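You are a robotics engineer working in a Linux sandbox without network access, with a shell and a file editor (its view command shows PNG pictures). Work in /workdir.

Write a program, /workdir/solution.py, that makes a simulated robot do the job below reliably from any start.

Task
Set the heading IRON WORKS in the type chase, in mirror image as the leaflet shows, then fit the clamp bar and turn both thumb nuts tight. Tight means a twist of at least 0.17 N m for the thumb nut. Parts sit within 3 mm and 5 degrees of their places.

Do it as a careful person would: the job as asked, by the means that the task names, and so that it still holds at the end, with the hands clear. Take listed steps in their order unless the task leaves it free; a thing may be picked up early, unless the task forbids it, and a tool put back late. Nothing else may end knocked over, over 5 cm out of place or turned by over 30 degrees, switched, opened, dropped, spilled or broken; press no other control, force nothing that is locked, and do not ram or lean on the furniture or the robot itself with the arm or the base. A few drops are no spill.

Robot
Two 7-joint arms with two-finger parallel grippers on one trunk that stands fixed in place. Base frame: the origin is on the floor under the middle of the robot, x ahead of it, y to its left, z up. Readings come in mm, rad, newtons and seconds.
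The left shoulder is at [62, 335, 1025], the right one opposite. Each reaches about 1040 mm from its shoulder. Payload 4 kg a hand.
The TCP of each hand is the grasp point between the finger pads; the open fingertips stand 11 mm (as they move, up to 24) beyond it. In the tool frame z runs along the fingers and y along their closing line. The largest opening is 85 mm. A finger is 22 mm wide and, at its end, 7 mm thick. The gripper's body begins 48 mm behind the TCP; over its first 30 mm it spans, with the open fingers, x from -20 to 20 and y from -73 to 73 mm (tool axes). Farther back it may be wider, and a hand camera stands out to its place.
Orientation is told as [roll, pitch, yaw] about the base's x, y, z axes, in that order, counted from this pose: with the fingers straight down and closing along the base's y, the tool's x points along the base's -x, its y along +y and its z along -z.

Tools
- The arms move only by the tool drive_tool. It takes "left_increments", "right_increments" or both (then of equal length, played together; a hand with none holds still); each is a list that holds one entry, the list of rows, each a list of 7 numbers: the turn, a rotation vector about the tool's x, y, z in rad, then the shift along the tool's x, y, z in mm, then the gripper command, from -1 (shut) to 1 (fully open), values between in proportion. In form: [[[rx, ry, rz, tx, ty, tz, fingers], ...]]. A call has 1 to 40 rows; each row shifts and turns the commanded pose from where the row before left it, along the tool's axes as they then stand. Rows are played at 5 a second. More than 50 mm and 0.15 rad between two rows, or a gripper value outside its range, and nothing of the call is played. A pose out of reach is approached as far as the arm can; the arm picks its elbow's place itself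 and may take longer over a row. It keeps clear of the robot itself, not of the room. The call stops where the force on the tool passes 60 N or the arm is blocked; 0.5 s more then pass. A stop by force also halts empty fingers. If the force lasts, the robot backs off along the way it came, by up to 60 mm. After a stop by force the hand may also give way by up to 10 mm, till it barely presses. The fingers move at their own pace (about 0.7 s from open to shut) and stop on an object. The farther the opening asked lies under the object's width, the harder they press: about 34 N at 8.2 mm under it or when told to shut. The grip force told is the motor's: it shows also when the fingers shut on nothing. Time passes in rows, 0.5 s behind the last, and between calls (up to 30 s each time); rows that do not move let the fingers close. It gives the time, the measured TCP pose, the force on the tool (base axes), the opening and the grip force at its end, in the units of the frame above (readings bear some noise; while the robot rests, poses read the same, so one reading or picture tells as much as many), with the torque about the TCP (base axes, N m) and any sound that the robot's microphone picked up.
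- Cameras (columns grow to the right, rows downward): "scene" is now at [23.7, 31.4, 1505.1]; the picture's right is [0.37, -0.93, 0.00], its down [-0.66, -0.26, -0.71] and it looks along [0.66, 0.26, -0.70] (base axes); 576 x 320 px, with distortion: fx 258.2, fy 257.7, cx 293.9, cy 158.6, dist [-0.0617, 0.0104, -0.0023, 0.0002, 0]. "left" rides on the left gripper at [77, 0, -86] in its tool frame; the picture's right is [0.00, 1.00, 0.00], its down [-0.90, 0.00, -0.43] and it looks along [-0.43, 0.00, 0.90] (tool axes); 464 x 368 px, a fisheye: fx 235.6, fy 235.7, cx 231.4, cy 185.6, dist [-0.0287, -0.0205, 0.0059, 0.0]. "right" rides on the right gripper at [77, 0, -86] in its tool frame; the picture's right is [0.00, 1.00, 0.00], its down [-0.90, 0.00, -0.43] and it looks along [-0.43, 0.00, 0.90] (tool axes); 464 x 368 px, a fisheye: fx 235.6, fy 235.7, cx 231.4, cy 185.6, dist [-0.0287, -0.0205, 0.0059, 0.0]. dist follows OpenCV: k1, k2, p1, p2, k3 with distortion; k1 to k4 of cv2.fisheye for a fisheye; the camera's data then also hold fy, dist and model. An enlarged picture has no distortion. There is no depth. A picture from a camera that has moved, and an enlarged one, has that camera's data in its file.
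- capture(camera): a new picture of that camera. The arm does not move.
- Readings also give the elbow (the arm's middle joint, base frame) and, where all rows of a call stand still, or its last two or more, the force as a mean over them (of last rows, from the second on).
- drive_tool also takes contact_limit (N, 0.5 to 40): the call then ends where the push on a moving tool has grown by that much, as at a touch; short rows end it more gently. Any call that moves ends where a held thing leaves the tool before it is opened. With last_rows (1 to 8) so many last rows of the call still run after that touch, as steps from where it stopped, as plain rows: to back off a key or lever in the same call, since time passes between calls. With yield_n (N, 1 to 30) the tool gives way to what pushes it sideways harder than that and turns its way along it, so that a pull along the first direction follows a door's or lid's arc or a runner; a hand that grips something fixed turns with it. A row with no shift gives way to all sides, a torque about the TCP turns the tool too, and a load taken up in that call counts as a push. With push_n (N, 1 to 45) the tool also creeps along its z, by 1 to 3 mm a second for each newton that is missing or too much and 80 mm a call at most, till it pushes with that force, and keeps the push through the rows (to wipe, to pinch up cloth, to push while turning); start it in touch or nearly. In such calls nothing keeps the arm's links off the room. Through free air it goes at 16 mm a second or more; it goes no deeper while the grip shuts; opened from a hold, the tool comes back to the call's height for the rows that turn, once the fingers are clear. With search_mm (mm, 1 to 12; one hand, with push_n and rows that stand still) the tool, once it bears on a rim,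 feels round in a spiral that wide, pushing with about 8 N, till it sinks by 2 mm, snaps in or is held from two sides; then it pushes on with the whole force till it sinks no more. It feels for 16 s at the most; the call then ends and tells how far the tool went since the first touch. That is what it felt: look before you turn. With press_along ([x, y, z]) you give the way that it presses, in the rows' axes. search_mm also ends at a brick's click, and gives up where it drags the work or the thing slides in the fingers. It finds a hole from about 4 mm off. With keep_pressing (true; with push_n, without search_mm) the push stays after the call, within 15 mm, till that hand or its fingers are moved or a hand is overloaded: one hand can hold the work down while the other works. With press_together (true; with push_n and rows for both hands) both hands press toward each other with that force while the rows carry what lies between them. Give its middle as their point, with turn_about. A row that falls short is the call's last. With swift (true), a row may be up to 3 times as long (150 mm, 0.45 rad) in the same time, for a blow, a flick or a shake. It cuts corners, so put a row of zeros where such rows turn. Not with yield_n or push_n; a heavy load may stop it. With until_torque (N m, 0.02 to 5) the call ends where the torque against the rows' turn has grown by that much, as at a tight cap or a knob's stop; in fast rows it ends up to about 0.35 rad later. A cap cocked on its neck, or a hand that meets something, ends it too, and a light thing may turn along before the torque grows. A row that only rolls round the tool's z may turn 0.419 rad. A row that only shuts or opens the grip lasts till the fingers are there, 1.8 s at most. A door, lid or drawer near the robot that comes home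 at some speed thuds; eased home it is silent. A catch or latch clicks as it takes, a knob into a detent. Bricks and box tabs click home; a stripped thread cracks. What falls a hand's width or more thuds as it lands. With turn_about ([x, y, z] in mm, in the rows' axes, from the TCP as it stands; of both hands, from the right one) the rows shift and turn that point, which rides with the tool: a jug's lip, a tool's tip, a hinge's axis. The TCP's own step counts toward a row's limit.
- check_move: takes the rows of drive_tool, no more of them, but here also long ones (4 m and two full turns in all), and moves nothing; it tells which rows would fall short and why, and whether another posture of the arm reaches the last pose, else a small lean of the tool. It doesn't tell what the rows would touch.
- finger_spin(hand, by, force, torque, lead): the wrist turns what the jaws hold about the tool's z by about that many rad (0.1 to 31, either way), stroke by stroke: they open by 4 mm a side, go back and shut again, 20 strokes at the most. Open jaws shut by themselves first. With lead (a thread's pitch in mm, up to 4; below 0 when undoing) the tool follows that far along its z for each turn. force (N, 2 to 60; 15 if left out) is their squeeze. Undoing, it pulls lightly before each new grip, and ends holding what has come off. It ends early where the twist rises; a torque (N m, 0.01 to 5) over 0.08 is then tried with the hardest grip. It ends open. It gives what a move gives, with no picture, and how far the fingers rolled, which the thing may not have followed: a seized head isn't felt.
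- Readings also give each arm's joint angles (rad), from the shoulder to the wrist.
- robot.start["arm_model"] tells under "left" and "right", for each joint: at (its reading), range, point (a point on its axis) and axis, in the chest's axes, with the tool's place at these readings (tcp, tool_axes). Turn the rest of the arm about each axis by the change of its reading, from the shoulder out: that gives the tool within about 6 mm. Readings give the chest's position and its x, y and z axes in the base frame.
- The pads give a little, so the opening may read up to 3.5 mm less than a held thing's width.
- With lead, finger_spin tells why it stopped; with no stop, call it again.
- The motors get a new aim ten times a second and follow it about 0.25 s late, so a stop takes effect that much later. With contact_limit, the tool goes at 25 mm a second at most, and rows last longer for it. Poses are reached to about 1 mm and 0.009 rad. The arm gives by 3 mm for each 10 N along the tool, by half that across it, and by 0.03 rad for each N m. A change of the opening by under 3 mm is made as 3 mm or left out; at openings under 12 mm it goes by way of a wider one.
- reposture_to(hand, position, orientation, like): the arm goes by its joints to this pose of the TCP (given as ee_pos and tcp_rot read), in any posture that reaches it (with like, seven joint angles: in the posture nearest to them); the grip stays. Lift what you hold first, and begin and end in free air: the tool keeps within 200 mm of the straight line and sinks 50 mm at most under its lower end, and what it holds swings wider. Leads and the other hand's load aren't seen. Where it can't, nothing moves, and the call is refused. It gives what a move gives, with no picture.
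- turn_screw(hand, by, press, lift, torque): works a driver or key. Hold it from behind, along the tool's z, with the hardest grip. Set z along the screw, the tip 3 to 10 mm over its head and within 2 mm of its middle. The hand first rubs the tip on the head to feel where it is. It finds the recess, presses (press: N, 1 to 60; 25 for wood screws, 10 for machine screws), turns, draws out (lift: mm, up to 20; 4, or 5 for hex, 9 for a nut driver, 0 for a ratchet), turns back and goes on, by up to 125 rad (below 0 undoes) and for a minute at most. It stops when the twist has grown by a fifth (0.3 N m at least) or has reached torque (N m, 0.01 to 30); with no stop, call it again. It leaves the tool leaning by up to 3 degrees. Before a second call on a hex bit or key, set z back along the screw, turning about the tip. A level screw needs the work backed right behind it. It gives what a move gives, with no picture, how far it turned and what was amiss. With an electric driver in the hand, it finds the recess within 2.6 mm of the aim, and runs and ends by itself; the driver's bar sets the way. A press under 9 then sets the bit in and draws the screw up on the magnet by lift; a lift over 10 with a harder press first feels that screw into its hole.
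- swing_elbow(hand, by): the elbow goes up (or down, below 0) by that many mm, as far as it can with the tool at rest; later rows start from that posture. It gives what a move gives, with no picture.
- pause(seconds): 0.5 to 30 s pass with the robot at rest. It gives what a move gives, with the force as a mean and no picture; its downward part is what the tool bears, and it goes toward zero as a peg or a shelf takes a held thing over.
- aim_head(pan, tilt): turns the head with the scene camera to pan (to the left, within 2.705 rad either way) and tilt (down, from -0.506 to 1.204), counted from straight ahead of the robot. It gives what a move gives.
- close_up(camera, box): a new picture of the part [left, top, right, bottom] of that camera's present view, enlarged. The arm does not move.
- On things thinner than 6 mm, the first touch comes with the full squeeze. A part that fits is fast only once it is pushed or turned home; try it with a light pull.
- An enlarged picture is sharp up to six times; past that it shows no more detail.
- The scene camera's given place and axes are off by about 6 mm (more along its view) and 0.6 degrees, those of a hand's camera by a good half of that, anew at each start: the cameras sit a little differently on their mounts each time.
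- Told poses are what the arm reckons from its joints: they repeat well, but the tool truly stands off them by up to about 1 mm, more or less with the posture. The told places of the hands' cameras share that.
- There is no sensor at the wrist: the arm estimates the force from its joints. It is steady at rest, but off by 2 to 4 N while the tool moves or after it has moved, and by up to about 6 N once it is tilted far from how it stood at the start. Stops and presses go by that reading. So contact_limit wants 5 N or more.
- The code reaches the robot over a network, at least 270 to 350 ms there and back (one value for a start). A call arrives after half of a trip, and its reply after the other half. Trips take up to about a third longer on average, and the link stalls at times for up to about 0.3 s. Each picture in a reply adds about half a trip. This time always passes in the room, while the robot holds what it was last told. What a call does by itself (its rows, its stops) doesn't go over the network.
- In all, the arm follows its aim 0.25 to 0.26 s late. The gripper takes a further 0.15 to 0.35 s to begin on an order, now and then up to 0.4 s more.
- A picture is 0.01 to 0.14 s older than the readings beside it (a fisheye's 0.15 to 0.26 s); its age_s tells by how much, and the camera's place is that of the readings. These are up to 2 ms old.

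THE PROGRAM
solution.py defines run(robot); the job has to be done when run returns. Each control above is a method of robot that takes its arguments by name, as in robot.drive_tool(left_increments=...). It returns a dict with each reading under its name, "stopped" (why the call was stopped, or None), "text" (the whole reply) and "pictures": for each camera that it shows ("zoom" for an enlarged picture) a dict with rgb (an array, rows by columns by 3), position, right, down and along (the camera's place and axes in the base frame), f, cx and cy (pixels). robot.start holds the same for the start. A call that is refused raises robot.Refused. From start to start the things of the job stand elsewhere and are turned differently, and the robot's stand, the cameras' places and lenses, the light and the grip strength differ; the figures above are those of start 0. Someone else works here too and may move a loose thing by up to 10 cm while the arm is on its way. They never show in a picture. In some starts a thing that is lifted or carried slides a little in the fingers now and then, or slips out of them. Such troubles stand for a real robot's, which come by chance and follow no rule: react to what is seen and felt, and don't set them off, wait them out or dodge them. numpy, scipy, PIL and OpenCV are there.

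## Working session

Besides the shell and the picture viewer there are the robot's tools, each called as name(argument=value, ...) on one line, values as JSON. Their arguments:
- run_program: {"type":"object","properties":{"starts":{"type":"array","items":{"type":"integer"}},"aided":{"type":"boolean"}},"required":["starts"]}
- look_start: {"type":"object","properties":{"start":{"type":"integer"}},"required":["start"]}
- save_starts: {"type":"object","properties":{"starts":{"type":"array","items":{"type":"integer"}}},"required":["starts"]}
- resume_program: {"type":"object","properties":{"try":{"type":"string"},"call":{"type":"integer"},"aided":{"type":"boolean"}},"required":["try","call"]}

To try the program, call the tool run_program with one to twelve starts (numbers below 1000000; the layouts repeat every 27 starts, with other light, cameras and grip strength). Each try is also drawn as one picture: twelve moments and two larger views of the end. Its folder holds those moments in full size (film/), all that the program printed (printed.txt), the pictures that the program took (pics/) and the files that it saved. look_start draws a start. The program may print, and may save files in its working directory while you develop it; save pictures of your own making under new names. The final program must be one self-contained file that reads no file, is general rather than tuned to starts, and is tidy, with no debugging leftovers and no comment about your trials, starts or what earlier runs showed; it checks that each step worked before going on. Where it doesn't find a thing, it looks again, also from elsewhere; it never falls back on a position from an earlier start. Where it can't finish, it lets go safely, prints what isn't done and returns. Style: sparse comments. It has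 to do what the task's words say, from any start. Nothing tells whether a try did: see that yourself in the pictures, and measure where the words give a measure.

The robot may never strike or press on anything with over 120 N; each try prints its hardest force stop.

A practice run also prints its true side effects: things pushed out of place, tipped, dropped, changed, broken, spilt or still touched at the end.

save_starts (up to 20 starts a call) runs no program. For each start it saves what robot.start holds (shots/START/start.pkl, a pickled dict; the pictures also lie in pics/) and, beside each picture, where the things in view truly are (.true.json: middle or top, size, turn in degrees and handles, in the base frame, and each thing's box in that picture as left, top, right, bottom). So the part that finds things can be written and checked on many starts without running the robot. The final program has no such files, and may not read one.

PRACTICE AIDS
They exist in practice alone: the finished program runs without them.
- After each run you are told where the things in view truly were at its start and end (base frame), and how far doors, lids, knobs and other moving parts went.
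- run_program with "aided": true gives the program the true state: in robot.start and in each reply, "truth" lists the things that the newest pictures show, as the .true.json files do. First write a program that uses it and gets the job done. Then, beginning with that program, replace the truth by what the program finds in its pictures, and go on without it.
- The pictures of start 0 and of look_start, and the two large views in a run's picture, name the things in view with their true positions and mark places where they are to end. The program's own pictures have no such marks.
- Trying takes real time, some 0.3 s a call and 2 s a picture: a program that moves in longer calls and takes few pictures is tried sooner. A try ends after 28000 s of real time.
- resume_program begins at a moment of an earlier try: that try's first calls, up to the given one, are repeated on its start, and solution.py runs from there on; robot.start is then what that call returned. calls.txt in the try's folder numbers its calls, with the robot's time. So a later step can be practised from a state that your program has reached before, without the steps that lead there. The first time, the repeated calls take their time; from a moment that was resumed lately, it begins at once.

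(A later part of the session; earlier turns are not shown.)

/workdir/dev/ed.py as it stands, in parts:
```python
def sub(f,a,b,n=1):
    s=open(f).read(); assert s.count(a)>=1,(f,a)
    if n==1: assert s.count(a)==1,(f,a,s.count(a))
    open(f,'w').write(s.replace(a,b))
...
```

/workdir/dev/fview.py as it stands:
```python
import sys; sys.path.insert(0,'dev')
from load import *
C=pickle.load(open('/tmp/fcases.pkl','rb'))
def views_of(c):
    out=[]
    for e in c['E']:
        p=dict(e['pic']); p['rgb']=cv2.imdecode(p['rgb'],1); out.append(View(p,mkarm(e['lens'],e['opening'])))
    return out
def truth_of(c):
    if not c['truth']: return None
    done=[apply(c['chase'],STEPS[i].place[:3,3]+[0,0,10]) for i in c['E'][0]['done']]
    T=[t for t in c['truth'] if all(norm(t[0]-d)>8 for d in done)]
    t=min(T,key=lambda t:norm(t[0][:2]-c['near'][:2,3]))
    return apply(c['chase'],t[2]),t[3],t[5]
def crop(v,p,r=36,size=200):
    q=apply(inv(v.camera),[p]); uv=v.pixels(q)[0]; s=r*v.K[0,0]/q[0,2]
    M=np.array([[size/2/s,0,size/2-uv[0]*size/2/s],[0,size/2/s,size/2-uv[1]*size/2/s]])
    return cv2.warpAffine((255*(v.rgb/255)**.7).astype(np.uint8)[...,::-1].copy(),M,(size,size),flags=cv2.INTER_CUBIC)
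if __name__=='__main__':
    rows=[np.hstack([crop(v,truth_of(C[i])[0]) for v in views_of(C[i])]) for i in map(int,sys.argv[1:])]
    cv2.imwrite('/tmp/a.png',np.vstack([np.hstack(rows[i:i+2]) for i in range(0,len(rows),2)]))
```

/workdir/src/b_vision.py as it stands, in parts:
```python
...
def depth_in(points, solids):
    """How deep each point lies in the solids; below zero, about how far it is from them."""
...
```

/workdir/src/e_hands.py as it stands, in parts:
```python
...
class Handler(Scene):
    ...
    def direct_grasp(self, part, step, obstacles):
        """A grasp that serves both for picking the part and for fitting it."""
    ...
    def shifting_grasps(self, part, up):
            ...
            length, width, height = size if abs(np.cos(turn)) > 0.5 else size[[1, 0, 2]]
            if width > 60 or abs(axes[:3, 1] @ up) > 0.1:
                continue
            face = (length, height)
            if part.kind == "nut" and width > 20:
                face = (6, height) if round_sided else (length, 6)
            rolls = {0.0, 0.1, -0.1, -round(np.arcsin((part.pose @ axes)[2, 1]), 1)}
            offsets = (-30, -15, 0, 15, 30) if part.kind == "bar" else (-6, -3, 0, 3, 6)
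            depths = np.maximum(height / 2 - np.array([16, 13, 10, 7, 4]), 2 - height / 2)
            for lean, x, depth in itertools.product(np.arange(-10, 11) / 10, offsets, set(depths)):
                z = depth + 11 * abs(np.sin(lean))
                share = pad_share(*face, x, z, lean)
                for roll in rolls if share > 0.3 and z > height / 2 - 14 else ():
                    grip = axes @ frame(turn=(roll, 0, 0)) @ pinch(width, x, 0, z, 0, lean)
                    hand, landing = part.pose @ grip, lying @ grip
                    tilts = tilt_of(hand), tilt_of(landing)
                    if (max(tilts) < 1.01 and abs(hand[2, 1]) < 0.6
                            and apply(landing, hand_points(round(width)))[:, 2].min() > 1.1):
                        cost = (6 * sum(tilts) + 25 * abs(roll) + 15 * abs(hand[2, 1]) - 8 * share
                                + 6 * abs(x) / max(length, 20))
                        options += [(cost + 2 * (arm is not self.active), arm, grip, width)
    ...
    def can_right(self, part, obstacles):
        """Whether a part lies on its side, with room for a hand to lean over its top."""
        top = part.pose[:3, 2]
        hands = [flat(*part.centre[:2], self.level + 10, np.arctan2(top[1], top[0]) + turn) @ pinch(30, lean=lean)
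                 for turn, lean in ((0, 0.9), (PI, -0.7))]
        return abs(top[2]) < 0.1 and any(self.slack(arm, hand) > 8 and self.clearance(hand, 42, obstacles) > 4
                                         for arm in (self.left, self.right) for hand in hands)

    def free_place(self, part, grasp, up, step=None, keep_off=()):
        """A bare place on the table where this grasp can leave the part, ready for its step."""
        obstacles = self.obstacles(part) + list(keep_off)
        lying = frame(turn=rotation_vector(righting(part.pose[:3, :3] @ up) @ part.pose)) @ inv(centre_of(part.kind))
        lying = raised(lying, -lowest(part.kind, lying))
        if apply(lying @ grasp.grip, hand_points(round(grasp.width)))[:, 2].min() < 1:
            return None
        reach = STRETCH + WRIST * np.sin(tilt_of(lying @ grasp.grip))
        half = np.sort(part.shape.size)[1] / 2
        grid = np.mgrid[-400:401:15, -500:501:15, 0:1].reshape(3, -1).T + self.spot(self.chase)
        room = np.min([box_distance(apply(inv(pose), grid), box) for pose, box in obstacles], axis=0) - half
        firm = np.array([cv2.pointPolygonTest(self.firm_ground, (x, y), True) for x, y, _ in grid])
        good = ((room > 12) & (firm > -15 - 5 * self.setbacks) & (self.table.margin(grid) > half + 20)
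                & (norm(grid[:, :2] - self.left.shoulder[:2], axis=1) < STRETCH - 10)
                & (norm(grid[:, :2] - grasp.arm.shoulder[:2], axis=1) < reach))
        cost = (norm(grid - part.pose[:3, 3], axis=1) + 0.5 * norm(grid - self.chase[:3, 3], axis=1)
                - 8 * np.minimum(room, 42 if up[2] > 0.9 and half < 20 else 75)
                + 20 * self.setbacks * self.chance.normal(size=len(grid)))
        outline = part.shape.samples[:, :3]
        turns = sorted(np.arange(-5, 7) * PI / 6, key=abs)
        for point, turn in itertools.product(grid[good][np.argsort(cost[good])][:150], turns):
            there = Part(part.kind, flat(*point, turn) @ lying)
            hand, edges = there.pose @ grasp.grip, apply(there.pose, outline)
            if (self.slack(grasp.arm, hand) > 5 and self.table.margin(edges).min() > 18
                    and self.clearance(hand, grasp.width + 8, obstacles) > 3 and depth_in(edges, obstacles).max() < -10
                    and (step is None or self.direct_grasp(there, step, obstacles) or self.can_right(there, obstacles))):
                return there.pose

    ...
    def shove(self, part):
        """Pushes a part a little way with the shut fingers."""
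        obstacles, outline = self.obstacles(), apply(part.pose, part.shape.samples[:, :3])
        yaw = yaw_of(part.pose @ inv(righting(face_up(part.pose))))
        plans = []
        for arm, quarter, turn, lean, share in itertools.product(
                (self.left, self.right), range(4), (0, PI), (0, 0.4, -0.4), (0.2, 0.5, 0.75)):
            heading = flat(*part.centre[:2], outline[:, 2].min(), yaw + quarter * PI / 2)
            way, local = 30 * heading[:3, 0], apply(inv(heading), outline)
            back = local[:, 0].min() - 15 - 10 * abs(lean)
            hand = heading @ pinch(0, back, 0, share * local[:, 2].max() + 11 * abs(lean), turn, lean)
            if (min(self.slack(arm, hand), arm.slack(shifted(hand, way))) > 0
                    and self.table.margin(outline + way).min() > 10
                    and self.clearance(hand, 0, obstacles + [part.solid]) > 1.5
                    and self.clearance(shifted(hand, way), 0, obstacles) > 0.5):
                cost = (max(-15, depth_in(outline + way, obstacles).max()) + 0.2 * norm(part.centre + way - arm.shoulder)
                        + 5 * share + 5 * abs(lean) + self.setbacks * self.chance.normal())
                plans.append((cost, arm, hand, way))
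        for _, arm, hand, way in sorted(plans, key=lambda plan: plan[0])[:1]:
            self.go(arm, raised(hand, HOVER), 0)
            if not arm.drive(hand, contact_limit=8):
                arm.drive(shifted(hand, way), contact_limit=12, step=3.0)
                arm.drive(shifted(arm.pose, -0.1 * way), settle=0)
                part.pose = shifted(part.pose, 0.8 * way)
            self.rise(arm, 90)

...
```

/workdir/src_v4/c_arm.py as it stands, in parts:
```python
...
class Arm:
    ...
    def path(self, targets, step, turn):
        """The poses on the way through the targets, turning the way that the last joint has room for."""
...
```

```bash
cd /workdir; cat dev/plan3.py dev/plan2.py dev/drop.py dev/dbg.py dev/build.py dev/ed.py; grep -c FAIL /tmp/o1 /tmp/o2; grep FAIL /tmp/o1 /tmp/o2 | head -60
```

```text
import sys; sys.path.insert(0,'dev')
from plan2 import *
class RJob(FJob):
    def shove(s,part):
        s.ev.append('SHOVE')
        class A: pass
        go=s.go; s.go=lambda *a:None; s.rise=lambda *a:None
        for arm in (s.left,s.right): arm.drive=lambda *a,**k:None
        p=part.pose; Job.shove(s,part); s.ev.append('ok' if p is not part.pose else 'none')
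    def put_down(s,pose): FJob.put_down(s,pose); s.ev[-1]+=str(face_up(pose).astype(int)).replace(' ','')
    def plan_shift(s,part,step,keep):
        r=Job.plan_shift(s,part,step,keep)
        if os.environ.get('V') and not part.upright and len(s.ev) in (1,2):
            g=s.shifting_grasps(part,EZ); o=s.obstacles; s.obstacles=lambda but=None:[]; g2=s.shifting_grasps(part,EZ); del s.obstacles
            print('   ',part.kind,part.centre.round(),'top',part.pose[:3,2].round(1),'grasps',len(g),'w/o obstacles',len(g2),'placeable',sum(s.free_place(part,q,EZ,step) is not None for q in g),[round(float(split(part.pose@q.grip)[1][1]),1) for q in g[:6]])
        return r
F=sorted(glob.glob('/tmp/sv/*.pkl')); seed=int(sys.argv[1]); rng=np.random.default_rng(seed); t0=time.time(); n=0
while time.time()-t0<float(sys.argv[2]):
    f=F[rng.integers(len(F))]; j=RJob(f); step=STEPS[rng.integers(len(STEPS))] if rng.random()<.7 else STEPS[1]
    if step.kind=='bar' or not j.chase_in_reach(j.chase): continue
    for q in STEPS[:STEPS.index(step)]: j.done.add(q); j.loose.remove([p for p in j.loose if p.kind==q.kind][0])
    P=[p for p in j.loose if p.kind==step.kind]; part=P[0]
    for p in P[1:]: j.loose.remove(p)
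    up=AXES[rng.choice([0,1,3,4,5],p=[.3,.15,.3,.15,.1])]
    for _ in range(50):
        c=part.pose[:3,3]+(j.chase[:3,3]-part.pose[:3,3])*rng.uniform(0,.8)+rng.normal(size=3)*[20,20,0]
        q=flat(*c[:2],j.level,rng.uniform(0,7))@righting(up)@inv(centre_of(part.kind)); q=raised(q,j.level-lowest(part.kind,q)); E=apply(q,part.shape.samples[:,:3])
        if j.table.margin(E).min()>6 and depth_in(E,j.obstacles(part)+[(j.chase,SHAPES['chase'].box)]).max()<-1: break
    else: continue
    if step.kind=='nut' and up[2]<0: continue
    part.pose=q; t=time.time(); r='FAIL'
    for k in range(int(os.environ.get('K',8))):
        try: j.take(step); r='ok'; break
        except Trouble as e: j.setbacks+=1; j.ev.append('T:'+str(e)[:12])
    print(r,f[12:-4],step.kind,up.astype(int),c[:2].round(),' '.join(j.ev)[:110],round(time.time()-t),flush=True)
import sys; sys.path.insert(0,'dev')
from jlog import *
import os
def base(f):
    c=f.replace('/sv/','/sj/')
    if not os.path.exists(c):
        os.makedirs('/tmp/sj',exist_ok=True); d=f[8:-4]; j,L=job_from(d,L=loadlog(f))
        full=pickle.load(open(f'/workdir/runs/{d}/log.pkl','rb')); e=[q for q in full if 'survey' not in q['tag']][0]
        pickle.dump((j.table.__dict__,j.firm_ground,j.level,e['chase'],e['loose']),open(c,'wb'))
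    return pickle.load(open(c,'rb'))
ST=pickle.load(open('/workdir/shots/0/start.pkl','rb'))
class FJob(Job):
    def __init__(s,f,rng=None,p=.3):
        Job.__init__(s,types.SimpleNamespace(start=ST,Refused=KeyError)); td,s.firm_ground,s.level,s.chase,loose=base(f)
        t=s.table=Table.__new__(Table); t.__dict__.update(td); s.loose=[Part(*q) for q in loose]; s.ev=[]; s.active=s.left; s.rng=rng; s.moved=[]; s.p=p
    def move(s,p):
        rng=s.rng
        for _ in range(20):
            a=rng.uniform(0,2*PI); q=flat(*(p.pose[:2,3]+rng.uniform(30,100)*np.array([np.cos(a),np.sin(a)])),s.level,yaw_of(p.pose)+rng.uniform(-.5,.5))
            E=apply(q,p.shape.samples[:,:3])
            if s.table.margin(E).min()>6 and depth_in(E,s.obstacles(p)).max()<-4 and depth_in(q[:3,3][None]+5*EZ,s.obstacles(p)).max()<-4 and all(depth_in(o.centre[None],[(q,bounds(p.kind))]).max()<0 for o in s.loose if o is not p): p.pose=q; s.ev.append('~'+p.kind[:3]); return True
    def recheck(s,part,g):
        s.active=g.arm
        if s.rng is not None and part not in s.moved:
            s.moved.append(part)
            if s.rng.random()<s.p and s.move(part): return False
        return True
    def pick(s,part,g): s.loose.remove(part); s.held,s.grasp=part,g
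    def put_down(s,pose):
        l=split(s.grasp.grip)[1][1]; s.ev.append(f'{s.held.kind[:3]}{s.grasp.arm.side[0].upper()}{l:.1f}'); s.held.pose=pose; s.loose.append(s.held); s.held=None
    def drag_chase(s,g,way): s.chase=shifted(s.chase,way); s.ev.append(f'CH{norm(way):.0f}')
    def seek(s,kind,near=None):
        if s.lost and s.lost[0].pose is near: s.loose.append(s.lost[0]); s.ev.append('!')
        elif near is None: raise RuntimeError('seek')
    def carry(s,pose): assert s.left.slack(pose@s.grasp.grip)>-1,'bad grip'
    def line_up(s,step): pass
    def inspect_hold(s): pass
    def take_stock(s): s.disturbed=False
    def fit_block(s,step): s.held=None
    fit_bar=fit_nut=fit_block
    def survey(s): pass
G['print']=lambda *a:None
if __name__=='__main__':
    F=sorted(glob.glob('/tmp/sv/*.pkl'))
    for seed in map(int,sys.argv[1].split(',')):
      for n,f in enumerate(F):
        if sys.argv[2:] and not any(f.endswith(f'start{a}.pkl') for a in sys.argv[2:]): continue
        j=FJob(f,np.random.default_rng(seed*100+n) if seed else None); t=time.time()
        try: j.run(); r='ok' if not j.todo else 'FAIL'
        except RuntimeError as e: r='FAILseek'
        if j.todo: st=j.todo[0]; r+=f' {st.name} {[(*p.pose[:2,3].round(),round(np.degrees(yaw_of(p.pose)))) for p in j.loose+j.lost if p.kind==st.kind]}'.replace('np.float64','')
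        if r!='ok' or not seed or '!' in j.ev: print(seed,f[8:-4],r,' '.join(j.ev),round(time.time()-t,1),flush=True)
_rng=None; _dropped=set(); _carry=Job.carry; _in_fit=[None]
_fit=Job.fit
def _f(self,step):
    _in_fit[0]=step; tr('STEP',step.name); _fit(self,step)
Job.fit=_f
def _truth(j,kind):
    r=j.robot.capture(camera='scene'); r2=j.robot.capture(camera='left'); T={}
    for t in (r.get('truth') or [])+(r2.get('truth') or []):
        if kind_of(t['name'])==kind: T[tuple(t['centre'])]=(t['centre'],'in chase',apply(inv(j.chase),t['centre']).round(1).tolist(),t['yaw'],'tilt',t['tilt'])
    tr('TRUTH',kind,list(T.values()))
def _c(self,pose):
    global _rng
    step=_in_fit[0]
    if _rng is None: _rng=np.random.default_rng(int(abs(self.chase[0,3]*1000))%100000)
    if sys._getframe(1).f_code.co_name=='fit' and step not in _dropped and _rng.random()<DROP_P:
        _dropped.add(step); arm=self.grasp.arm; part=self.held
        mode=_rng.random()
        if mode<.35: _carry(self,pose); tr('DROP hover',step.name); g=arm.gap; arm.fingers(self.grasp.width+3)
        else:
            d=(part.pose[:3,3]-pose[:3,3])*[1,1,0]; d=apply(flat(yaw=_rng.normal()*.6),d/norm(d)); r=_rng.uniform(0,45)
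            p0=shifted(pose@flat(yaw=_rng.normal()*.2),d*(r+60)); p1=shifted(p0,-d*70)
            if arm.slack(self.aloft(p0)@self.grasp.grip)<0 or self.room(self.aloft(p0)@self.grasp.grip)<5: d=-d; p0=shifted(pose,d*(r+60)); p1=shifted(p0,-d*70)
            _carry(self,p0); tr('DROP moving',step.name,r); g=arm.gap; arm.gap=self.grasp.width+3; arm.drive(self.aloft(p1)@self.grasp.grip,step=24.,settle=1)
        arm.fingers(g)
        try: self.bear(settle=1)
        finally: _truth(self,part.kind)
    _carry(self,pose)
Job.carry=_c
_l=Job.locate
def _loc(self,kind,*a):
    r=_l(self,kind,*a); _truth(self,kind); return r
Job.locate=_loc
_wrap('pick',lambda j,r,p,g:tr('PICKED',_pp(p),g.arm.side,g.width,split(p.pose@g.grip)[1]))
DROP_P=.75
def _rd(self,step):
    self.left.spin(.3); self.done.add(step); raise DeadEnd('test ends')
def _fn(self,step):
    self.bear(self.at(step, z=14), settle=1); self.left.arrived(); self.bear(self.at(step, z=5), contact_limit=6, step=2.0)
    self.held=None; self.left.spin(.3); self.check(step)
Job.fit_nut=_fn
import pickle, sys, time, traceback
np.set_printoptions(precision=2, suppress=True, linewidth=220)
LOG=[]; OUT=open('trace.txt','w')
def tr(*a): print(*a,file=OUT,flush=True)
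def kind_of(n): return {'type chase':'chase','spacing block':'spacer','clamp bar':'bar','thumb nut':'nut'}.get(n, n[7].upper() if n.startswith('letter') else None)
class Spy:
    def __init__(s,r): s.r=r; s.start=r.start; s.Refused=r.Refused; s.n=0; s.job=None
    def __getattr__(s,n):
        def f(**k):
            r=getattr(s.r,n)(**k); s.n+=1
            fr=sys._getframe(1); st=[]
            while fr:
                if fr.f_code.co_name not in ('play','drive','move','look','look_round','run','attempt','fit','w','<module>','_run','bear','<genexpr>','<lambda>') and fr.f_code.co_filename==sys._getframe(0).f_code.co_filename: st.append(fr.f_code.co_name)
                fr=fr.f_back
            tag='<'.join(st[:4]); j=s.job
            if n=='close_up':
                a=j.left if k['camera']=='left' else j.right; p=dict(r['pictures']['zoom']); p['rgb']=cv2.imencode('.png',p['rgb'])[1]
                LOG.append(dict(n=s.n,tag=tag,pic=p,truth=r.get('truth'),opening=a.opening,side=a.side,lens=a.lens.copy(),chase=j.chase,level=j.level,done=[STEPS.index(q) for q in j.done],held=j.held and (j.held.kind,j.grasp.grip.copy()),loose=[(p.kind,p.pose,p.score) for p in j.loose],lost=[(p.kind,p.pose) for p in j.lost]))
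                tr(s.n,'pic',len(LOG)-1,tag)
            elif n not in ('check_move','capture'):
                h='left' if 'left_increments' in k or k.get('hand')=='left' else 'right'
                snd=[l for l in r['text'].split('\n') if 'sound' in l.lower() or 'heard' in l.lower()]
                tr(s.n,tag,h[0],'t',r['clock'],r[h+'_ee_pos'],'F',r[h+'_ft_force'],'op',r[h+'_opening'],'q7',round(r[h+'_joint angles'][6],1),(r['stopped'] or '')[:70],*snd,*[f'{q}={r[q]}' for q in ('fingers rolled','strokes') if q in r])
            return r
        return f
def _wrap(name,after):
    old=getattr(Job,name)
    def w(self,*a,**k):
        r=old(self,*a,**k); after(self,r,*a,**k); return r
    setattr(Job,name,w)
def _pp(p): return (p.kind,*[round(float(v),1) for v in p.centre],'up',*[round(float(v),2) for v in p.pose[2,:3]],'yaw',round(float(np.degrees(yaw_of(p.pose)))),'q',round(float(p.score),2))
_wrap('survey',lambda j,r:tr('SURVEY level',round(j.level,2),'lens',j.left.lens,[(p.kind,*map(int,p.pose[:2,3]),round(float(p.score),2)) for p in j.loose]))
_wrap('measure',lambda j,r,s,v,*a:tr('MEASURE',s.name,a,r and (j.offset(s,r),round(float(wrap(yaw_of(inv(j.chase@s.place)@r.pose),r.shape.period))*100,1),'q',round(float(r.score),2))))
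_wrap('pose_in_hand',lambda j,r,*a,**k:tr('HOLD',j.held.kind,(r[0]@j.grasp.grip)[:3,3],rotation_vector(r[0]@j.grasp.grip)*100,'q',round(r[1],2)))
_wrap('track_chase',lambda j,r,*a:tr('CHASE',r,j.chase[:3,3],round(np.degrees(yaw_of(j.chase)),1)))
_wrap('locate',lambda j,r,*a:tr('LOCATE',a[0],r and _pp(j.loose[-1])))
_wrap('lose',lambda j,r,p:tr('LOSE',_pp(p)))
_wrap('recheck',lambda j,r,p,g:tr('RECHECK',r,_pp(p),g.arm.side,g.spare))
_wrap('seek',lambda j,r,k,*a:tr('SEEK',[_pp(p) for p in j.loose if p.kind==k]))
_print=print
def print(*a,**k):
    _print(*a,**k)
    if 'file' not in k: _print('PRINT',*a,file=OUT,flush=True)
_run=run; _init=Job.__init__
def _i(self,robot): _init(self,robot); robot.job=self
Job.__init__=_i
def run(robot):
    t=time.time(); c=time.process_time()
    try: _run(Spy(robot))
    finally: pickle.dump(LOG,open('log.pkl','wb')); tr('real',round(time.time()-t),'cpu',round(time.process_time()-c))
import glob,sys
extra=sys.argv[1:]
s=''.join(open(f).read() for f in sorted(glob.glob('/workdir/src/[a-y]_*.py'))).rstrip()+'\n'
for f in extra: s+='\n\n'+open(f).read()
open('/workdir/solution.py','w').write(s)
compile(s,'solution.py','exec'); print(len(s.splitlines()),'lines')
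def sub(f,a,b,n=1):
    s=open(f).read(); assert s.count(a)>=1,(f,a)
    if n==1: assert s.count(a)==1,(f,a,s.count(a))
    open(f,'w').write(s.replace(a,b))
def between(f,a,b,new):
    s=open(f).read(); i=s.index(a); j=s.index(b,i); open(f,'w').write(s[:i]+new+s[j:])
A,B,C,D,E,F=['/workdir/src/'+n for n in ('a_geom.py','b_vision.py','c_arm.py','d_job.py','e_hands.py','f_job.py')]
/tmp/o1:11
/tmp/o2:9
/tmp/o1:FAIL start132 nut [ 0 -1  0] [633. 104.] nutL0.0[0-10] nutL0.0[0-10] nutL0.0[0-10] nutL0.0[0-10] nutL0.0[0-10] nutL0.0[0-10] nutL0.0[0-10] nutL0.0[0-10 5
/tmp/o1:FAIL start124 nut [1 0 0] [701. -12.] nutL-0.0[100] nutL-0.0[100] nutL-0.0[100] nutL-0.0[100] nutL-0.0[100] nutL-0.0[100] nutL-0.0[100] nutL-0.0[100 7
/tmp/o1:FAIL start114 nut [1 0 0] [603. 203.] nutL0.0[100] nutL0.0[100] nutL0.0[100] nutL0.0[100] nutL0.0[100] nutL0.0[100] nutL0.0[100] nutL0.0[100] T:it c 6
/tmp/o1:FAIL start129 nut [0 1 0] [764. 102.] nutL0.0[010] nutL0.0[010] nutL0.0[010] nutL0.0[010] nutL0.0[010] nutL0.0[010] nutL0.0[010] nutL0.0[010] T:it c 5
/tmp/o1:FAIL start108 nut [0 1 0] [637. 373.] nutL0.0[010] nutL0.0[010] nutL0.0[010] nutL0.0[010] nutL0.0[010] nutL0.0[010] nutL0.0[010] nutL0.0[010] T:it c 5
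/tmp/o1:FAIL start124 nut [-1  0  0] [708.  98.] nutL-0.0[-100] nutL-0.0[-100] nutL-0.0[-100] nutL-0.0[-100] nutL-0.0[-100] nutL-0.0[-100] nutL-0.0[-100] nutL- 8
/tmp/o1:FAIL start124 nut [0 1 0] [708. -32.] nutL-1.4[010] nutL0.0[010] nutL0.0[010] nutL0.0[010] nutL0.0[010] nutL0.0[010] nutL0.0[010] nutL0.0[010] T:it  8
/tmp/o1:FAIL start130 nut [ 0 -1  0] [613. 208.] nutL-0.0[0-10] nutL-0.0[0-10] nutL-0.0[0-10] nutL-0.0[0-10] nutL-0.0[0-10] nutL-0.0[0-10] nutL-0.0[0-10] nutL- 6
/tmp/o1:FAIL start132 nut [0 1 0] [636.  91.] nutL0.0[010] nutL0.0[010] nutL0.0[010] nutL0.0[010] nutL0.0[010] nutL0.0[010] nutL0.0[010] nutL0.0[010] T:it c 7
/tmp/o1:FAIL start108 nut [1 0 0] [671. 136.] nutL1.6[100] nutL0.0[100] nutL0.0[100] nutL0.0[100] nutL0.0[100] nutL0.0[100] nutL0.0[100] nutL0.0[100] T:it c 7
/tmp/o1:FAIL start129 nut [-1  0  0] [808. 142.] nutL-1.3[-100] nutL-0.0[-100] nutL-0.0[-100] nutL-0.0[-100] nutL-0.0[-100] nutL-0.0[-100] nutL-0.0[-100] nutL- 6
/tmp/o2:FAIL start130 nut [-1  0  0] [553. 180.] nutL-0.0[-100] nutL-0.0[-100] nutL-0.0[-100] nutL-0.0[-100] nutL-0.0[-100] nutL-0.0[-100] nutL-0.0[-100] nutL- 6
/tmp/o2:FAIL start127 nut [1 0 0] [638. 128.] nutL-0.0[100] nutL-0.0[100] nutL-0.0[100] nutL-0.0[100] nutL-0.0[100] nutL-0.0[100] nutL-0.0[100] nutL-0.0[100 5
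/tmp/o2:FAIL start130 nut [-1  0  0] [716. 326.] nutL0.0[-100] nutL0.0[-100] nutL0.0[-100] nutL0.0[-100] nutL0.0[-100] nutL0.0[-100] nutL0.0[-100] nutL0.0[-100 6
/tmp/o2:FAIL start108 nut [0 1 0] [650. 282.] nutL0.0[010] nutL0.0[010] nutL0.0[010] nutL0.0[010] nutL0.0[010] nutL0.0[010] nutL0.0[010] nutL0.0[010] T:it c 6
/tmp/o2:FAIL start110 nut [-1  0  0] [712. 307.] nutL-1.6[-100] nutL0.0[-100] nutL0.0[-100] nutL0.0[-100] nutL0.0[-100] nutL0.0[-100] nutL0.0[-100] nutL0.0[-10 7
/tmp/o2:FAIL start119 nut [ 0 -1  0] [589.  76.] nutL-0.0[0-10] nutL-0.0[0-10] nutL-0.0[0-10] nutL-0.0[0-10] nutL-0.0[0-10] nutL-0.0[0-10] nutL-0.0[0-10] nutL- 7
/tmp/o2:FAIL start124 nut [0 1 0] [682.  -1.] nutL0.0[010] nutL0.0[010] nutL0.0[010] nutL0.0[010] nutL0.0[010] nutL0.0[010] nutL0.0[010] nutL0.0[010] T:it c 7
/tmp/o2:FAIL start112 nut [-1  0  0] [692. 130.] nutL-0.0[-100] nutL-0.0[-100] nutL-0.0[-100] nutL-0.0[-100] nutL-0.0[-100] nutL-0.0[-100] nutL-0.0[-100] nutL- 8
/tmp/o2:FAIL start132 nut [1 0 0] [702.  82.] nutL0.0[100] nutL0.0[100] nutL0.0[100] nutL0.0[100] nutL0.0[100] nutL0.0[100] nutL0.0[100] nutL0.0[100] T:it c 7
```

```bash
cd /workdir; python - <<'E'
import sys; sys.path.insert(0,'dev')
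from ed import *
sub(E,"np.array([16, 13, 10, 7, 4])","np.array([22, 16, 13, 10, 7, 4])")
sub(E,"z > height / 2 - 14","z > height / 2 - 15")
E
awk 'length>120 {print FILENAME": "FNR}' src/*.py
(K=3 python dev/plan3.py 11 240 > /tmp/o1 2>&1 & K=3 python dev/plan3.py 12 240 > /tmp/o2 2>&1; wait); cat /tmp/o1 /tmp/o2 | cut -d' ' -f1 | sort | uniq -c; grep -h nut /tmp/o1 /tmp/o2 | head -20; grep -h FAIL /tmp/o1 /tmp/o2 | head -20
```

```text
src/e_hands.py: 154
src/e_hands.py: 292
    406 ok
ok start117 nut [1 0 0] [566. 112.] nutR-0.7[001] 0
ok start114 nut [ 0 -1  0] [574. 108.] nutL0.0[0-10] nutR-0.8[001] 1
ok start119 nut [1 0 0] [604. 136.] nutL0.0[100] nutR0.8[001] 1
ok start112 nut [1 0 0] [689. 156.] nutL0.8[001] 0
ok start114 nut [1 0 0] [630. 175.] nutL1.5[100] nutL0.8[001] 1
ok start112 nut [-1  0  0] [727.  89.] nutL-0.0[-100] nutL-0.8[001] 1
ok start119 nut [1 0 0] [684.  87.] nutL-0.0[100] nutR0.8[001] 1
ok start111 nut [0 1 0] [659. 117.] nutL0.0[010] nutR0.8[001] 1
ok start111 nut [-1  0  0] [687. -48.] nutL-0.8[001] 0
ok start114 nut [1 0 0] [586. 184.] nutL0.8[001] 0
ok start112 nut [-1  0  0] [718. 173.] nutL-0.0[-100] nutL-0.0[-100] nutL-0.0[-100] nutL-0.0[-100] nutL-0.0[-100] nutL-0.0[-100] nutL-0.0[-100] nutL- 10
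ok start132 nut [0 1 0] [686.  41.] nutL0.0[010] nutR-0.8[001] 1
ok start110 nut [1 0 0] [693.  32.] nutL0.0[100] nutR0.8[001] 2
ok start111 nut [-1  0  0] [ 671. -104.] nutR-0.0[-100] nutR0.8[001] 1
ok start112 nut [ 0 -1  0] [677. 155.] nutL0.0[0-10] nutR-0.8[001] 2
ok start111 nut [-1  0  0] [720.  14.] nutR-0.8[001] 0
ok start112 nut [-1  0  0] [639.  73.] nutL-0.0[-100] nutR-0.8[001] 2
ok start110 nut [ 0 -1  0] [716. 311.] nutL0.0[0-10] nutL-0.8[001] 2
ok start130 nut [1 0 0] [568. 211.] nutL0.8[001] 0
ok start126 nut [1 0 0] [805. 272.] nutL-1.4[100] nutL-0.8[001] 2
```

```bash
cd /workdir; python - <<'E'
import sys; sys.path.insert(0,'dev')
from ed import *
sub(E,"""                    and (step is None or self.direct_grasp(there, step, obstacles) or self.can_right(there, obstacles))):""",
"""                    and (not step or self.direct_grasp(there, step, obstacles) or self.can_right(there, obstacles))):""")
sub(E,"""                cost = (max(-15, depth_in(outline + way, obstacles).max()) + 0.2 * norm(part.centre + way - arm.shoulder)
                        + 5 * share + 5 * abs(lean) + self.setbacks * self.chance.normal())""",
"""                cost = (max(-15, depth_in(outline + way, obstacles).max()) + 5 * share + 5 * abs(lean)
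                        + 0.2 * norm(part.centre + way - arm.shoulder) + self.setbacks * self.chance.normal())""")
E
awk 'length>120 {print FILENAME": "FNR}' src/*.py; cat dev/ffall.py; (timeout 550 python dev/plan2.py 0,1 > /tmp/o1 2>&1 & timeout 550 python dev/ffall.py > /tmp/o2 2>&1; wait); cat /tmp/o1 | cut -c1-150; cat /tmp/o2 | cut -c1-200
```

```text
import sys; sys.path.insert(0,'dev')
from fview import *
def solids_of(c):
    e=c['E'][0]; near=c['near']; point=np.array([*near[:2,3],e['level']])
    obs=[Part(*q).solid for q in e['loose']]+[(c['chase'],b) for b in SHAPES['chase'].solids]+[(c['chase']@STEPS[i].place,bounds(STEPS[i].kind)) for i in e['done']]
    radius=round((np.tan(np.arctan(232/e['pic']['f']))*230-46)/25)*25
    radius={440:75,342:100,272:125,217:150}[min((440,342,272,217),key=lambda f:abs(f-e['pic']['f']))]
    return point,radius,[(p,b) for p,b in obs if apart(p,near)<radius+160]
import os
_lp=G['likely_poses']
for i in map(int,sys.argv[1:]):
    c=C[i]; V=views_of(c); point,radius,solids=solids_of(c); t=time.time()
    def lp(*a):
        f=f'/tmp/lp{i}.pkl'
        if not os.path.exists(f): pickle.dump(_lp(*a),open(f,'wb'))
        return pickle.load(open(f,'rb'))
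    G['likely_poses']=lp
    R=find_fallen(V,c['kind'],point,radius,solids); tr=truth_of(c); p=R[0]
    mid=apply(p.pose,(0,0,height_of(p.kind)/2))
    other=next((q for q in R if norm(q.centre-p.centre)>4 or q.pose[:3,2]@p.pose[:3,2]<.9),None)
    print(i,c['kind'],radius,'q %.2f'%p.score,'up',p.pose[2,:3],'tilt %.0f'%np.degrees(tilt_of(p.pose)),'true',tr and (tr[2],(mid-tr[0]).round(1)),'next',other and (round(float(other.score),2),round(np.degrees(tilt_of(other.pose)))),'%.0fs'%(time.time()-t),[np.array(G.get('LL',{}).get(q.pose.tobytes())) for q in (p,other or p)],flush=True)
    if os.environ.get('SHOW'):
        row=[]
        for q in (p,other or p):
            for v in V:
                m=tr[0]; im=crop(v,m,60 if q.kind=='bar' else 30); qq=apply(inv(v.camera),[m]); uv=v.pixels(qq)[0]; s=(60 if q.kind=='bar' else 30)*v.K[0,0]/qq[0,2]
                local=inv(v.camera)@q.pose
                for w in v.pixels(apply(local,visible_samples(v,q.shape,local,solids)[:,:3])): cv2.circle(im,tuple(int(a) for a in (w-uv)*100/s+100.5),1,(0,255,0),-1)
                row.append(im)
        ROWS=globals().get('ROWS',[])+[np.hstack(row)]; cv2.imwrite('/tmp/a.png',np.vstack(ROWS))
0 016_start37 ok spaL0.0 IL0.0 CH66 WL0.2 barL0.0 nutR0.0 5.4
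0 017_start118 ok spaL0.0 IL0.0 CH62 spaL0.0 WL0.2 barL0.0 nutR0.0 5.8
0 017_start120 ok CH46 WR0.0 OR0.0 RL0.0 SL0.2 barR0.0 nutR0.3 4.5
0 017_start125 ok KL0.0 CH58 NL0.1 spaL0.4 OL0.2 barR-0.1 4.2
0 017_start133 ok spaL0.0 IL0.0 CH66 WL0.2 OR0.1 KL0.0 barR0.0 6.4
0 018_start108 ok IL0.2 spaR0.0 WL-0.4 OR0.0 RL0.4 5.5
0 018_start109 ok CH14 OL0.3 OL0.1 SL0.2 barL0.0 nutR0.0 3.4
0 018_start110 ok CH10 OL0.1 OR0.1 KL0.3 2.4
0 018_start112 ok NL0.2 WL0.3 OL0.3 SL0.0 barL0.0 nutL0.1 4.4
0 018_start113 ok CH14 spaL0.4 OR0.0 nutL0.2 3.4
0 018_start114 ok IL0.2 spaL0.4 RL0.3 barR0.0 2.9
0 024_start111 ok spaL0.3 WL0.4 KL0.1 nutR0.0 4.4
0 024_start115 ok SL0.0 OL0.0 CH34 RL0.2 3.3
0 024_start116 ok NL0.0 CH30 WR0.1 SL0.1 nutL0.2 4.1
0 024_start117 ok NL0.2 WL-0.2 OL0.1 barR0.0 2.2
0 024_start119 ok IL0.2 spaL0.2 WR0.2 OL0.1 nutR0.0 3.9
0 024_start160 ok spaL0.0 IL0.0 CH66 WL0.2 OR0.1 KL0.0 barR0.0 5.1
0 025_start121 ok CH18 KR0.2 SL0.3 barL-0.1 2.2
0 025_start122 ok WL0.0 CH38 spaL0.2 barR0.0 nutL0.2 3.3
0 025_start123 ok CH14 OL0.2 KL0.3 nutL0.1 2.5
0 025_start124 ok RL0.2 nutL0.1 1.6
0 025_start126 ok IL0.0 OL0.1 OR0.0 KL-0.1 nutR0.1 nutL0.4 5.0
0 025_start127 ok barR0.2 nutR0.1 1.3
0 025_start128 ok KL0.0 CH46 spaL0.3 spaL0.2 WL0.3 barR0.0 3.8
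0 025_start129 ok NL0.4 WR0.0 OL0.1 nutL0.2 3.3
0 025_start130 ok CH10 NL0.1 WL0.4 OL0.2 KL0.3 barL0.0 3.4
0 025_start131 ok CH22 spaL0.1 barR0.0 nutL0.1 2.1
0 025_start132 ok spaL0.4 RL0.0 KL0.5 barR0.0 nutR0.0 3.6
0 025_start134 ok CH38 spaL0.2 IL0.2 spaL0.0 nutL0.2 3.3
```

```bash
cd /workdir; cat src/b_vision.py | sed -n 1,330p
```

```text
# ---------------------------------------------------------------- pictures

class View:
    """An enlarged picture from a hand camera. arm.lens is that camera's offset from its told place."""

    def __init__(self, picture, arm):
        self.rgb = picture["rgb"].astype(np.float32)
        self.smooth = cv2.GaussianBlur(self.rgb, (0, 0), 0.7)
        self.K = np.array([[picture["f"], 0, picture["cx"]], [0, picture["f"], picture["cy"]], [0, 0, 1]])
        self.told = frame(picture["position"])
        u, _, v = np.linalg.svd(np.stack([picture[k] for k in ("right", "down", "along")], 1))
        self.told[:3, :3] = u @ v
        self.hand = self.told @ inv(MOUNT)
        self.arm, self.opening = arm, arm.opening
        self.wood = wood_colour(self.smooth)

    @property
    def camera(self):
        return self.told @ nudge(self.arm.lens)

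    def pixels(self, points):
        q = points @ self.K.T
        return q[:, :2] / np.maximum(q[:, 2:], 1e-3)

    def gripper(self):
        return [(self.hand, box) for box in gripper_boxes(self.opening)]

    def plan(self, plane, half, cover=(), step=1.0):
        """The picture as laid flat on a plane, and where that plane is in view."""
        to_camera = inv(self.camera)
        local = to_camera @ plane
        warp = self.K @ local[:3, [0, 1, 3]] @ np.array([[step, 0, -half], [0, step, -half], [0, 0, 1]])
        seen = np.ones(self.rgb.shape[:2], np.uint8)
        for pose, box in self.gripper() + list(cover):
            outline = cv2.convexHull(self.pixels(apply(to_camera @ pose, corners(box))).astype(np.int32))
            cv2.fillConvexPoly(seen, outline, 0)
        size = (int(2 * half / step) + 1,) * 2
        blur = cv2.GaussianBlur(self.rgb, (0, 0), max(0.4, 0.4 * step * self.K[0, 0] / abs(local[2, 3])))
        image = cv2.warpPerspective(blur, warp, size, flags=cv2.INTER_LINEAR | cv2.WARP_INVERSE_MAP,
                                    borderMode=cv2.BORDER_REPLICATE)
        seen = cv2.warpPerspective(cv2.erode(seen, np.ones((3, 3))), warp, size,
                                   flags=cv2.INTER_NEAREST | cv2.WARP_INVERSE_MAP)
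        rows, columns = np.indices(size)
        return image, (seen > 0) & (warp[2, 0] * columns + warp[2, 1] * rows + warp[2, 2] > 0)


def hues(rgb):
    log = np.log(rgb + 10)
    return log[..., 0] - log[..., 1], log[..., 1] - log[..., 2]


def wood_colour(rgb):
    pixels = rgb[::4, ::4].reshape(-1, 3)
    red, yellow = hues(pixels)
    warmth = red + yellow
    bright = pixels[:, 0] > 0.4 * np.percentile(pixels[:, 0], 90)
    return np.median(pixels[bright & (warmth >= 0.7 * np.percentile(warmth[bright], 85))], axis=0)


def features(image, wood):
    """Maps that are near 0 on the table and near 1 on each sort of part."""
    red, yellow = hues(image)
    wood_red, wood_yellow = hues(wood)
    red, yellow = red - wood_red, yellow - wood_yellow
    warm = np.clip(image[..., 0] - 0.8 * image[..., 2], 0, None) / (wood[0] - 0.8 * wood[2])
    cold = np.clip(-(red + yellow) / max(wood_red + wood_yellow, 0.3), -0.2, 1.3)
    return dict(ink=-np.log(warm + 0.35), cold=cold, red=np.clip(red / 0.25, -0.3, 1.2),
                yellow=np.clip((yellow - red) / 0.5, -0.3, 1.2), wood=(cold < 0.55) & (warm > 0.12))


# ---------------------------------------------------------------- fitting shapes to edges

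def hidden(points, eye, box):
    way = eye - points
    way[abs(way) < 1e-9] = 1e-9
    a, b = (np.add(box[0], 0.35) - points) / way, (np.subtract(box[1], 0.35) - points) / way
    near, far = np.minimum(a, b).max(1), np.maximum(a, b).min(1)
    return (near < far) & (far > 0) & (near < 1)


def facing(samples, one, two):
    """Which edge samples show, given how far the two faces of each are turned to the eye."""
    return np.choose(samples[:, 12].astype(int),
                     [np.maximum(one, two) > 0.1, np.minimum(one, two) > 0.1, (one > 0.1) & (two <= 0.1)])


def visible_samples(view, shape, local, cover):
    """local: the shape's pose in the camera frame; cover: (pose, box) pairs that may hide it."""
    s = shape.samples
    eye = inv(local)[:3, 3]
    way = eye - s[:, :3]
    way /= norm(way, axis=1)[:, None]
    keep = facing(s, (way * s[:, 6:9]).sum(1), (way * s[:, 9:12]).sum(1))
    uv = view.pixels(apply(local, s[:, :3]))
    keep &= (uv > 4).all(1) & (uv < np.array(view.rgb.shape[1::-1]) - 5).all(1)
    s = s[keep]
    for box in shape.solids:
        s = s[~hidden(s[:, :3], eye, box)]
    for pose, box in cover:
        there = inv(pose) @ view.camera
        s = s[~hidden(apply(there @ local, s[:, :3]), there[:3, 3], box)]
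    return s


def edge_profiles(view, uv, normal, reach):
    """Offsets (pixels) across each predicted edge point, the colour step at each, and its peaks."""
    offsets = np.arange(-np.ceil(reach) - 2, np.ceil(reach) + 2.1, 0.5)
    profile = 0
    for side in (-2, -1, 0, 1, 2):
        at = (uv + side * normal[:, ::-1] * [-1, 1])[:, None] + offsets[None, :, None] * normal[:, None]
        profile = profile + cv2.remap(view.smooth, at.astype(np.float32), None, cv2.INTER_LINEAR,
                                      borderMode=cv2.BORDER_REPLICATE) / 5
    slope = norm(profile[:, 2:] - profile[:, :-2], axis=2) / (profile[:, 1:-1].mean(2) + 40)
    return offsets[2:-2], slope, slope[:, 1:-1] * (slope[:, 1:-1] > slope[:, :-2]) * (slope[:, 1:-1] >= slope[:, 2:])


def sureness(step):
    return np.clip(step / 0.05 - 0.2, 0, 1)


def find_edges(view, uv, normal, reach):
    """Offset (pixels) and sureness of the best colour step across each predicted edge point."""
    offsets, slope, peaks = edge_profiles(view, uv, normal, reach)
    best = (np.sqrt(peaks) * np.exp(-(offsets / reach) ** 2)).argmax(1)
    rows = np.arange(len(uv))
    a, b, c = (slope[rows, best + k] for k in range(3))
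    fine = np.clip(0.25 * (a - c) / np.minimum(a - 2 * b + c, -1e-9), -0.25, 0.25)
    return offsets[best] + fine, sureness(peaks[rows, best])


def predicted_edges(sights, x):
    """A sight is (view, shape, x -> pose in the camera frame, cover). For each one: the view, its pixels per mm,
    and the visible edge points' weights, pixels, normals and motions along those per unit of x."""
    for view, shape, place, cover in sights:
        local = place(x)
        s = visible_samples(view, shape, local, cover)
        if len(s):
            points = apply(local, s[:, :3])
            uv = view.pixels(points)
            normal = (view.pixels(apply(local, s[:, :3] + 0.1 * s[:, 3:6])) - uv)[:, ::-1] * [1, -1]
            normal /= norm(normal, axis=1)[:, None] + 1e-9
            jacobian = np.stack([((view.pixels(apply(place(x + d), s[:, :3])) - uv) * normal).sum(1) / 0.01
                                 for d in 0.01 * np.eye(len(x))], 1)
            yield view, view.K[0, 0] / np.median(points[:, 2]), s[:, 13], uv, normal, jacobian


def fit(sights, spread, reaches, start=0.0):
    """Robust least squares on edges. Returns x and the share of the visible edges that were found."""
    spread = np.array(spread, float)
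    x = start + np.zeros(len(spread))
    for reach in reaches:
        system, side = np.diag(spread ** -2), -x / spread ** 2
        found, expected = 0.0, 8.0
        for view, scale, worth, uv, normal, jacobian in predicted_edges(sights, x):
            window = max(reach * scale, 1.5)
            offset, sure = find_edges(view, uv, normal, window)
            weight = worth * sure / (1 + (offset / (0.45 * window)) ** 2) ** 2 / max(0.25 * scale, 0.7) ** 2
            system += jacobian.T @ (jacobian * weight[:, None])
            side += jacobian.T @ (weight * offset)
            found += (worth * sure) @ (abs(offset) < max(0.35 * scale, 0.8))
            expected += worth.sum()
        x = x + np.linalg.solve(system, side)
    return x, found / expected


def scan(sights, grid):
    """The point of a fine grid of small motions at which the most edges match."""
    total = np.zeros(len(grid))
    for view, scale, worth, uv, normal, jacobian in predicted_edges(sights, 0 * grid[0]):
        moves = np.float32(jacobian) @ np.float32(grid).T
        offsets, _, peaks = edge_profiles(view, uv, normal, min(abs(moves).max(), 20 * scale))
        match = ndimage.gaussian_filter1d(sureness(peaks), max(0.8 * scale, 1.5))
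        index = np.clip(2 * (moves - offsets[0]) + 0.5, 0, len(offsets) - 1).astype(np.int32)
        total += worth @ np.take_along_axis(match, index, 1)
    return grid[total.argmax()]


def best_fit(sights, spread, starts, coarse, fine):
    """Fits from several starts, as an edge is easily taken for its neighbour."""
    trials = sorted((fit(sights, spread, coarse, start) for start in starts), key=lambda trial: -trial[1])
    return max((fit(sights, spread, fine, x) for x, _ in trials[:3]), key=lambda trial: trial[1])


def guesses(x=(0,), y=(0,), z=(0,), pitch=(0,), yaw=(0,)):
    return np.array(list(itertools.product(x, y, z, [0.0], pitch, yaw)))


ON_TABLE = (5, 5, 0.05, 0.02, 0.02, 10)
UNKNOWN_HEIGHT = (5, 5, 10, 0.02, 0.02, 10)
ANY_POSE = (4, 4, 4, 20, 20, 20)
SMALL_MOVES = guesses(*[np.arange(-7, 8) * 0.7] * 2, yaw=range(-12, 13, 3))
REACHES = (2.5, 2.0, 1.5, 1.0, 0.7, 0.6)


def refine(views, shape, pose, spread=ON_TABLE, cover=(), reaches=REACHES, middle=None, starts=None, grid=None):
    """The pose that fits the pictures best, and how well. spread is along and about the axes of middle."""
    if middle is None:
        middle = pose @ flat(z=shape.size[2] / 2)
    back = inv(middle) @ pose

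    def sight(view):
        base = inv(view.camera) @ middle
        return view, shape, lambda x: base @ nudge(x) @ back, view.gripper() + list(cover)

    sights = [sight(view) for view in views]
    if starts is not None:
        x, quality = best_fit(sights, spread, starts, (1.5, 1.2, 1, 0.8), (0.7, 0.6, 0.6))
    else:
        x, quality = fit(sights, spread, reaches, 0.0 if grid is None else scan(sights, grid))
    return middle @ nudge(x) @ back, quality


# ---------------------------------------------------------------- finding parts

def draw(contours, yaw, half, step=1.0):
    size = int(2 * half / step) + 1
    canvas = np.zeros((3 * size, 3 * size), np.uint8)
    turn = rotation((0, 0, yaw))[:2, :2]
    cv2.fillPoly(canvas, [np.rint(((np.array(c) @ turn.T + half) / step * 3 + 1) * 16).astype(np.int32)
                          for c in contours], 255, shift=4)
    return cv2.resize(canvas, (size, size), interpolation=cv2.INTER_AREA).astype(np.float32) / 255


def footprint(kind, grow=0.0):
    x, y = SHAPES[kind].size[:2] / 2 + grow
    return np.array(arc(0, 0, x, y, 0, 360) if kind == "nut" else [(-x, -y), (x, -y), (x, y), (-x, y)])


class Templates:
    """A stack of weighted patterns, correlated with a map round a point."""

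    def __init__(self, labels, patterns, weights, step=1.0):
        self.labels, self.step, self.size = labels, step, len(patterns[0])
        pattern = np.array([cv2.GaussianBlur(p, (0, 0), 0.6).ravel() for p in patterns])
        self.weight = np.array([w.ravel() for w in weights])
        self.first, self.second = self.weight * pattern, self.weight * pattern ** 2

    def match(self, feature, seen, centre, search):
        """For each kind: (correlation, contrast, kind, yaw, pixel) of its best placing."""
        span = (self.size + 2 * search,) * 2
        centre = np.rint(centre)
        mask = cv2.getRectSubPix(np.pad(seen, 1).astype(np.float32), span, tuple(centre + 1))
        value = cv2.getRectSubPix(feature.astype(np.float32), span, tuple(centre)) * mask
        m, v = (sliding_window_view(a, (self.size,) * 2).reshape(-1, self.size ** 2).T
                for a in (mask, value))
        n, t, f = self.weight @ m + 1e-3, self.first @ m, self.weight @ v
        cross = self.first @ v - t * f / n
        pattern_variance = self.second @ m - t * t / n + 1e-3
        score = cross / np.sqrt(np.maximum(pattern_variance * (self.weight @ (v * v) - f * f / n), 0) + 1e-3)
        score *= np.clip(n / self.weight.sum(1)[:, None] / 0.4 - 1, 0, 1)
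        best = {}
        for i, j in enumerate(score.argmax(1)):
            kind, yaw = self.labels[i]
            if kind not in best or score[i, j] > best[kind][0]:
                at = centre + np.array(divmod(j, 2 * search + 1))[::-1] - search
                best[kind] = (score[i, j], cross[i, j] / pattern_variance[i, j], kind, yaw, at)
        return sorted(best.values(), key=lambda hit: -hit[0])


def letter_templates():
    labels = [(k, yaw) for k in GLYPHS for yaw in np.arange(0, SHAPES[k].period - 0.01, PI / 30)]
    return Templates(labels, [draw(GLYPHS[k], yaw, 24) for k, yaw in labels],
                     [draw([footprint(k, 3 if k == "I" else 1.5)], yaw, 24) for k, yaw in labels])


def silhouette_templates(kind, slant, step):
    """slant: how far the foot of a part appears from its top, per mm of height."""
    size = SHAPES[kind].size
    half = step * np.ceil((norm(size[:2]) / 2 + norm(slant) * size[2] + 5 * step) / step)
    if kind == "nut":
        ring = draw([arc(0, 0, 11.2, 11.2, 0, 360), arc(0, 0, 4.2, 4.2, 360, 0)], 0, half)
        return Templates([(kind, 0)], [ring], [draw([footprint(kind, 4)], 0, half)])
    turns = np.arange(0, PI, PI / (36 if kind == "spacer" else 60))
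    patterns, weights = [], []
    for yaw in turns:
        top = footprint(kind) @ rotation((0, 0, yaw))[:2, :2].T
        hull = cv2.convexHull(np.vstack([top, top + slant * size[2]]).astype(np.float32))[:, 0]
        patterns.append(draw([hull], 0, half, step))
        weights.append(cv2.dilate(patterns[-1], cv2.getStructuringElement(cv2.MORPH_ELLIPSE, (11, 11))))
        if kind == "chase":
            weights[-1] -= draw([footprint(kind, -14)], yaw, half, step)
    return Templates([(kind, yaw) for yaw in turns], patterns, weights, step)


LETTERS = letter_templates()
# kind: feature, map step, least correlation, least contrast
LOOKS = dict(spacer=("red", 1.0, 0.6, 0.3), nut=("yellow", 1.0, 0.55, 0.25), bar=("cold", 2.0, 0.65, 0.4),
             chase=("cold", 4.0, 0.7, 0.5), letter=("ink", 1.0, 0.62, 0.2))


def peaks_of(response, least, spacing):
    top = (response == ndimage.maximum_filter(response, spacing)) & (response > least)
    return sorted(np.argwhere(top)[:, ::-1].astype(float), key=lambda p: -response[int(p[1]), int(p[0])])


def find(view, sort, around, radius, cover=(), table=None, spread=ON_TABLE):
    """Upright parts of one sort within radius of a pose on the plane that they stand on, best first."""
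    name, step, least, contrast = LOOKS[sort]
    size = SHAPES["W" if sort == "letter" else sort].size
    top = size[2] + (RELIEF / 2 if sort == "letter" else 0)
    half = step * np.ceil((radius + norm(size[:2]) / 2 + 25) / step)
    plane = around @ flat(z=top)
    image, seen = view.plan(plane, half, cover, step)
    maps = features(image, view.wood)
    feature = maps[name]

    def mean(values, sigma):
        return (cv2.GaussianBlur((values * seen).astype(np.float32), (0, 0), sigma / step)
                / (cv2.GaussianBlur(seen.astype(np.float32), (0, 0), sigma / step) + 0.05))

    if sort == "letter":
        response, floor = mean(feature - mean(feature, 16), 5), 0.05
    elif sort == "chase":
        filled = ndimage.grey_closing(feature, 9)
        response, floor = mean(filled, 35) - 0.5 * mean(filled, 90), 0.2
    else:
        response, floor = mean(feature, size[0] / 4), 0.7 * contrast
    among_wood = mean(maps["wood"], max(18, size[0])) > 0.35
    eye = (inv(plane) @ view.camera)[:3, 3]
    parts = []
    for peak in peaks_of(response * among_wood * seen, floor, int(max(13, size[0] / 2) / step))[:40]:
        spot = peak * step - half
        if norm(spot) > radius + size[0] / 3 or (table and not table.margin(apply(around, (*spot, 0)))):
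            continue
        templates = LETTERS if sort == "letter" else silhouette_templates(
            sort, (eye[:2] - spot) / (eye[2] + size[2]), step)
        hits = templates.match(feature, seen, peak, 11)
        options = []
        for score, strength, kind, yaw, at in hits[:3]:
            if score > max(least, hits[0][0] - 0.1) and strength > contrast:
```

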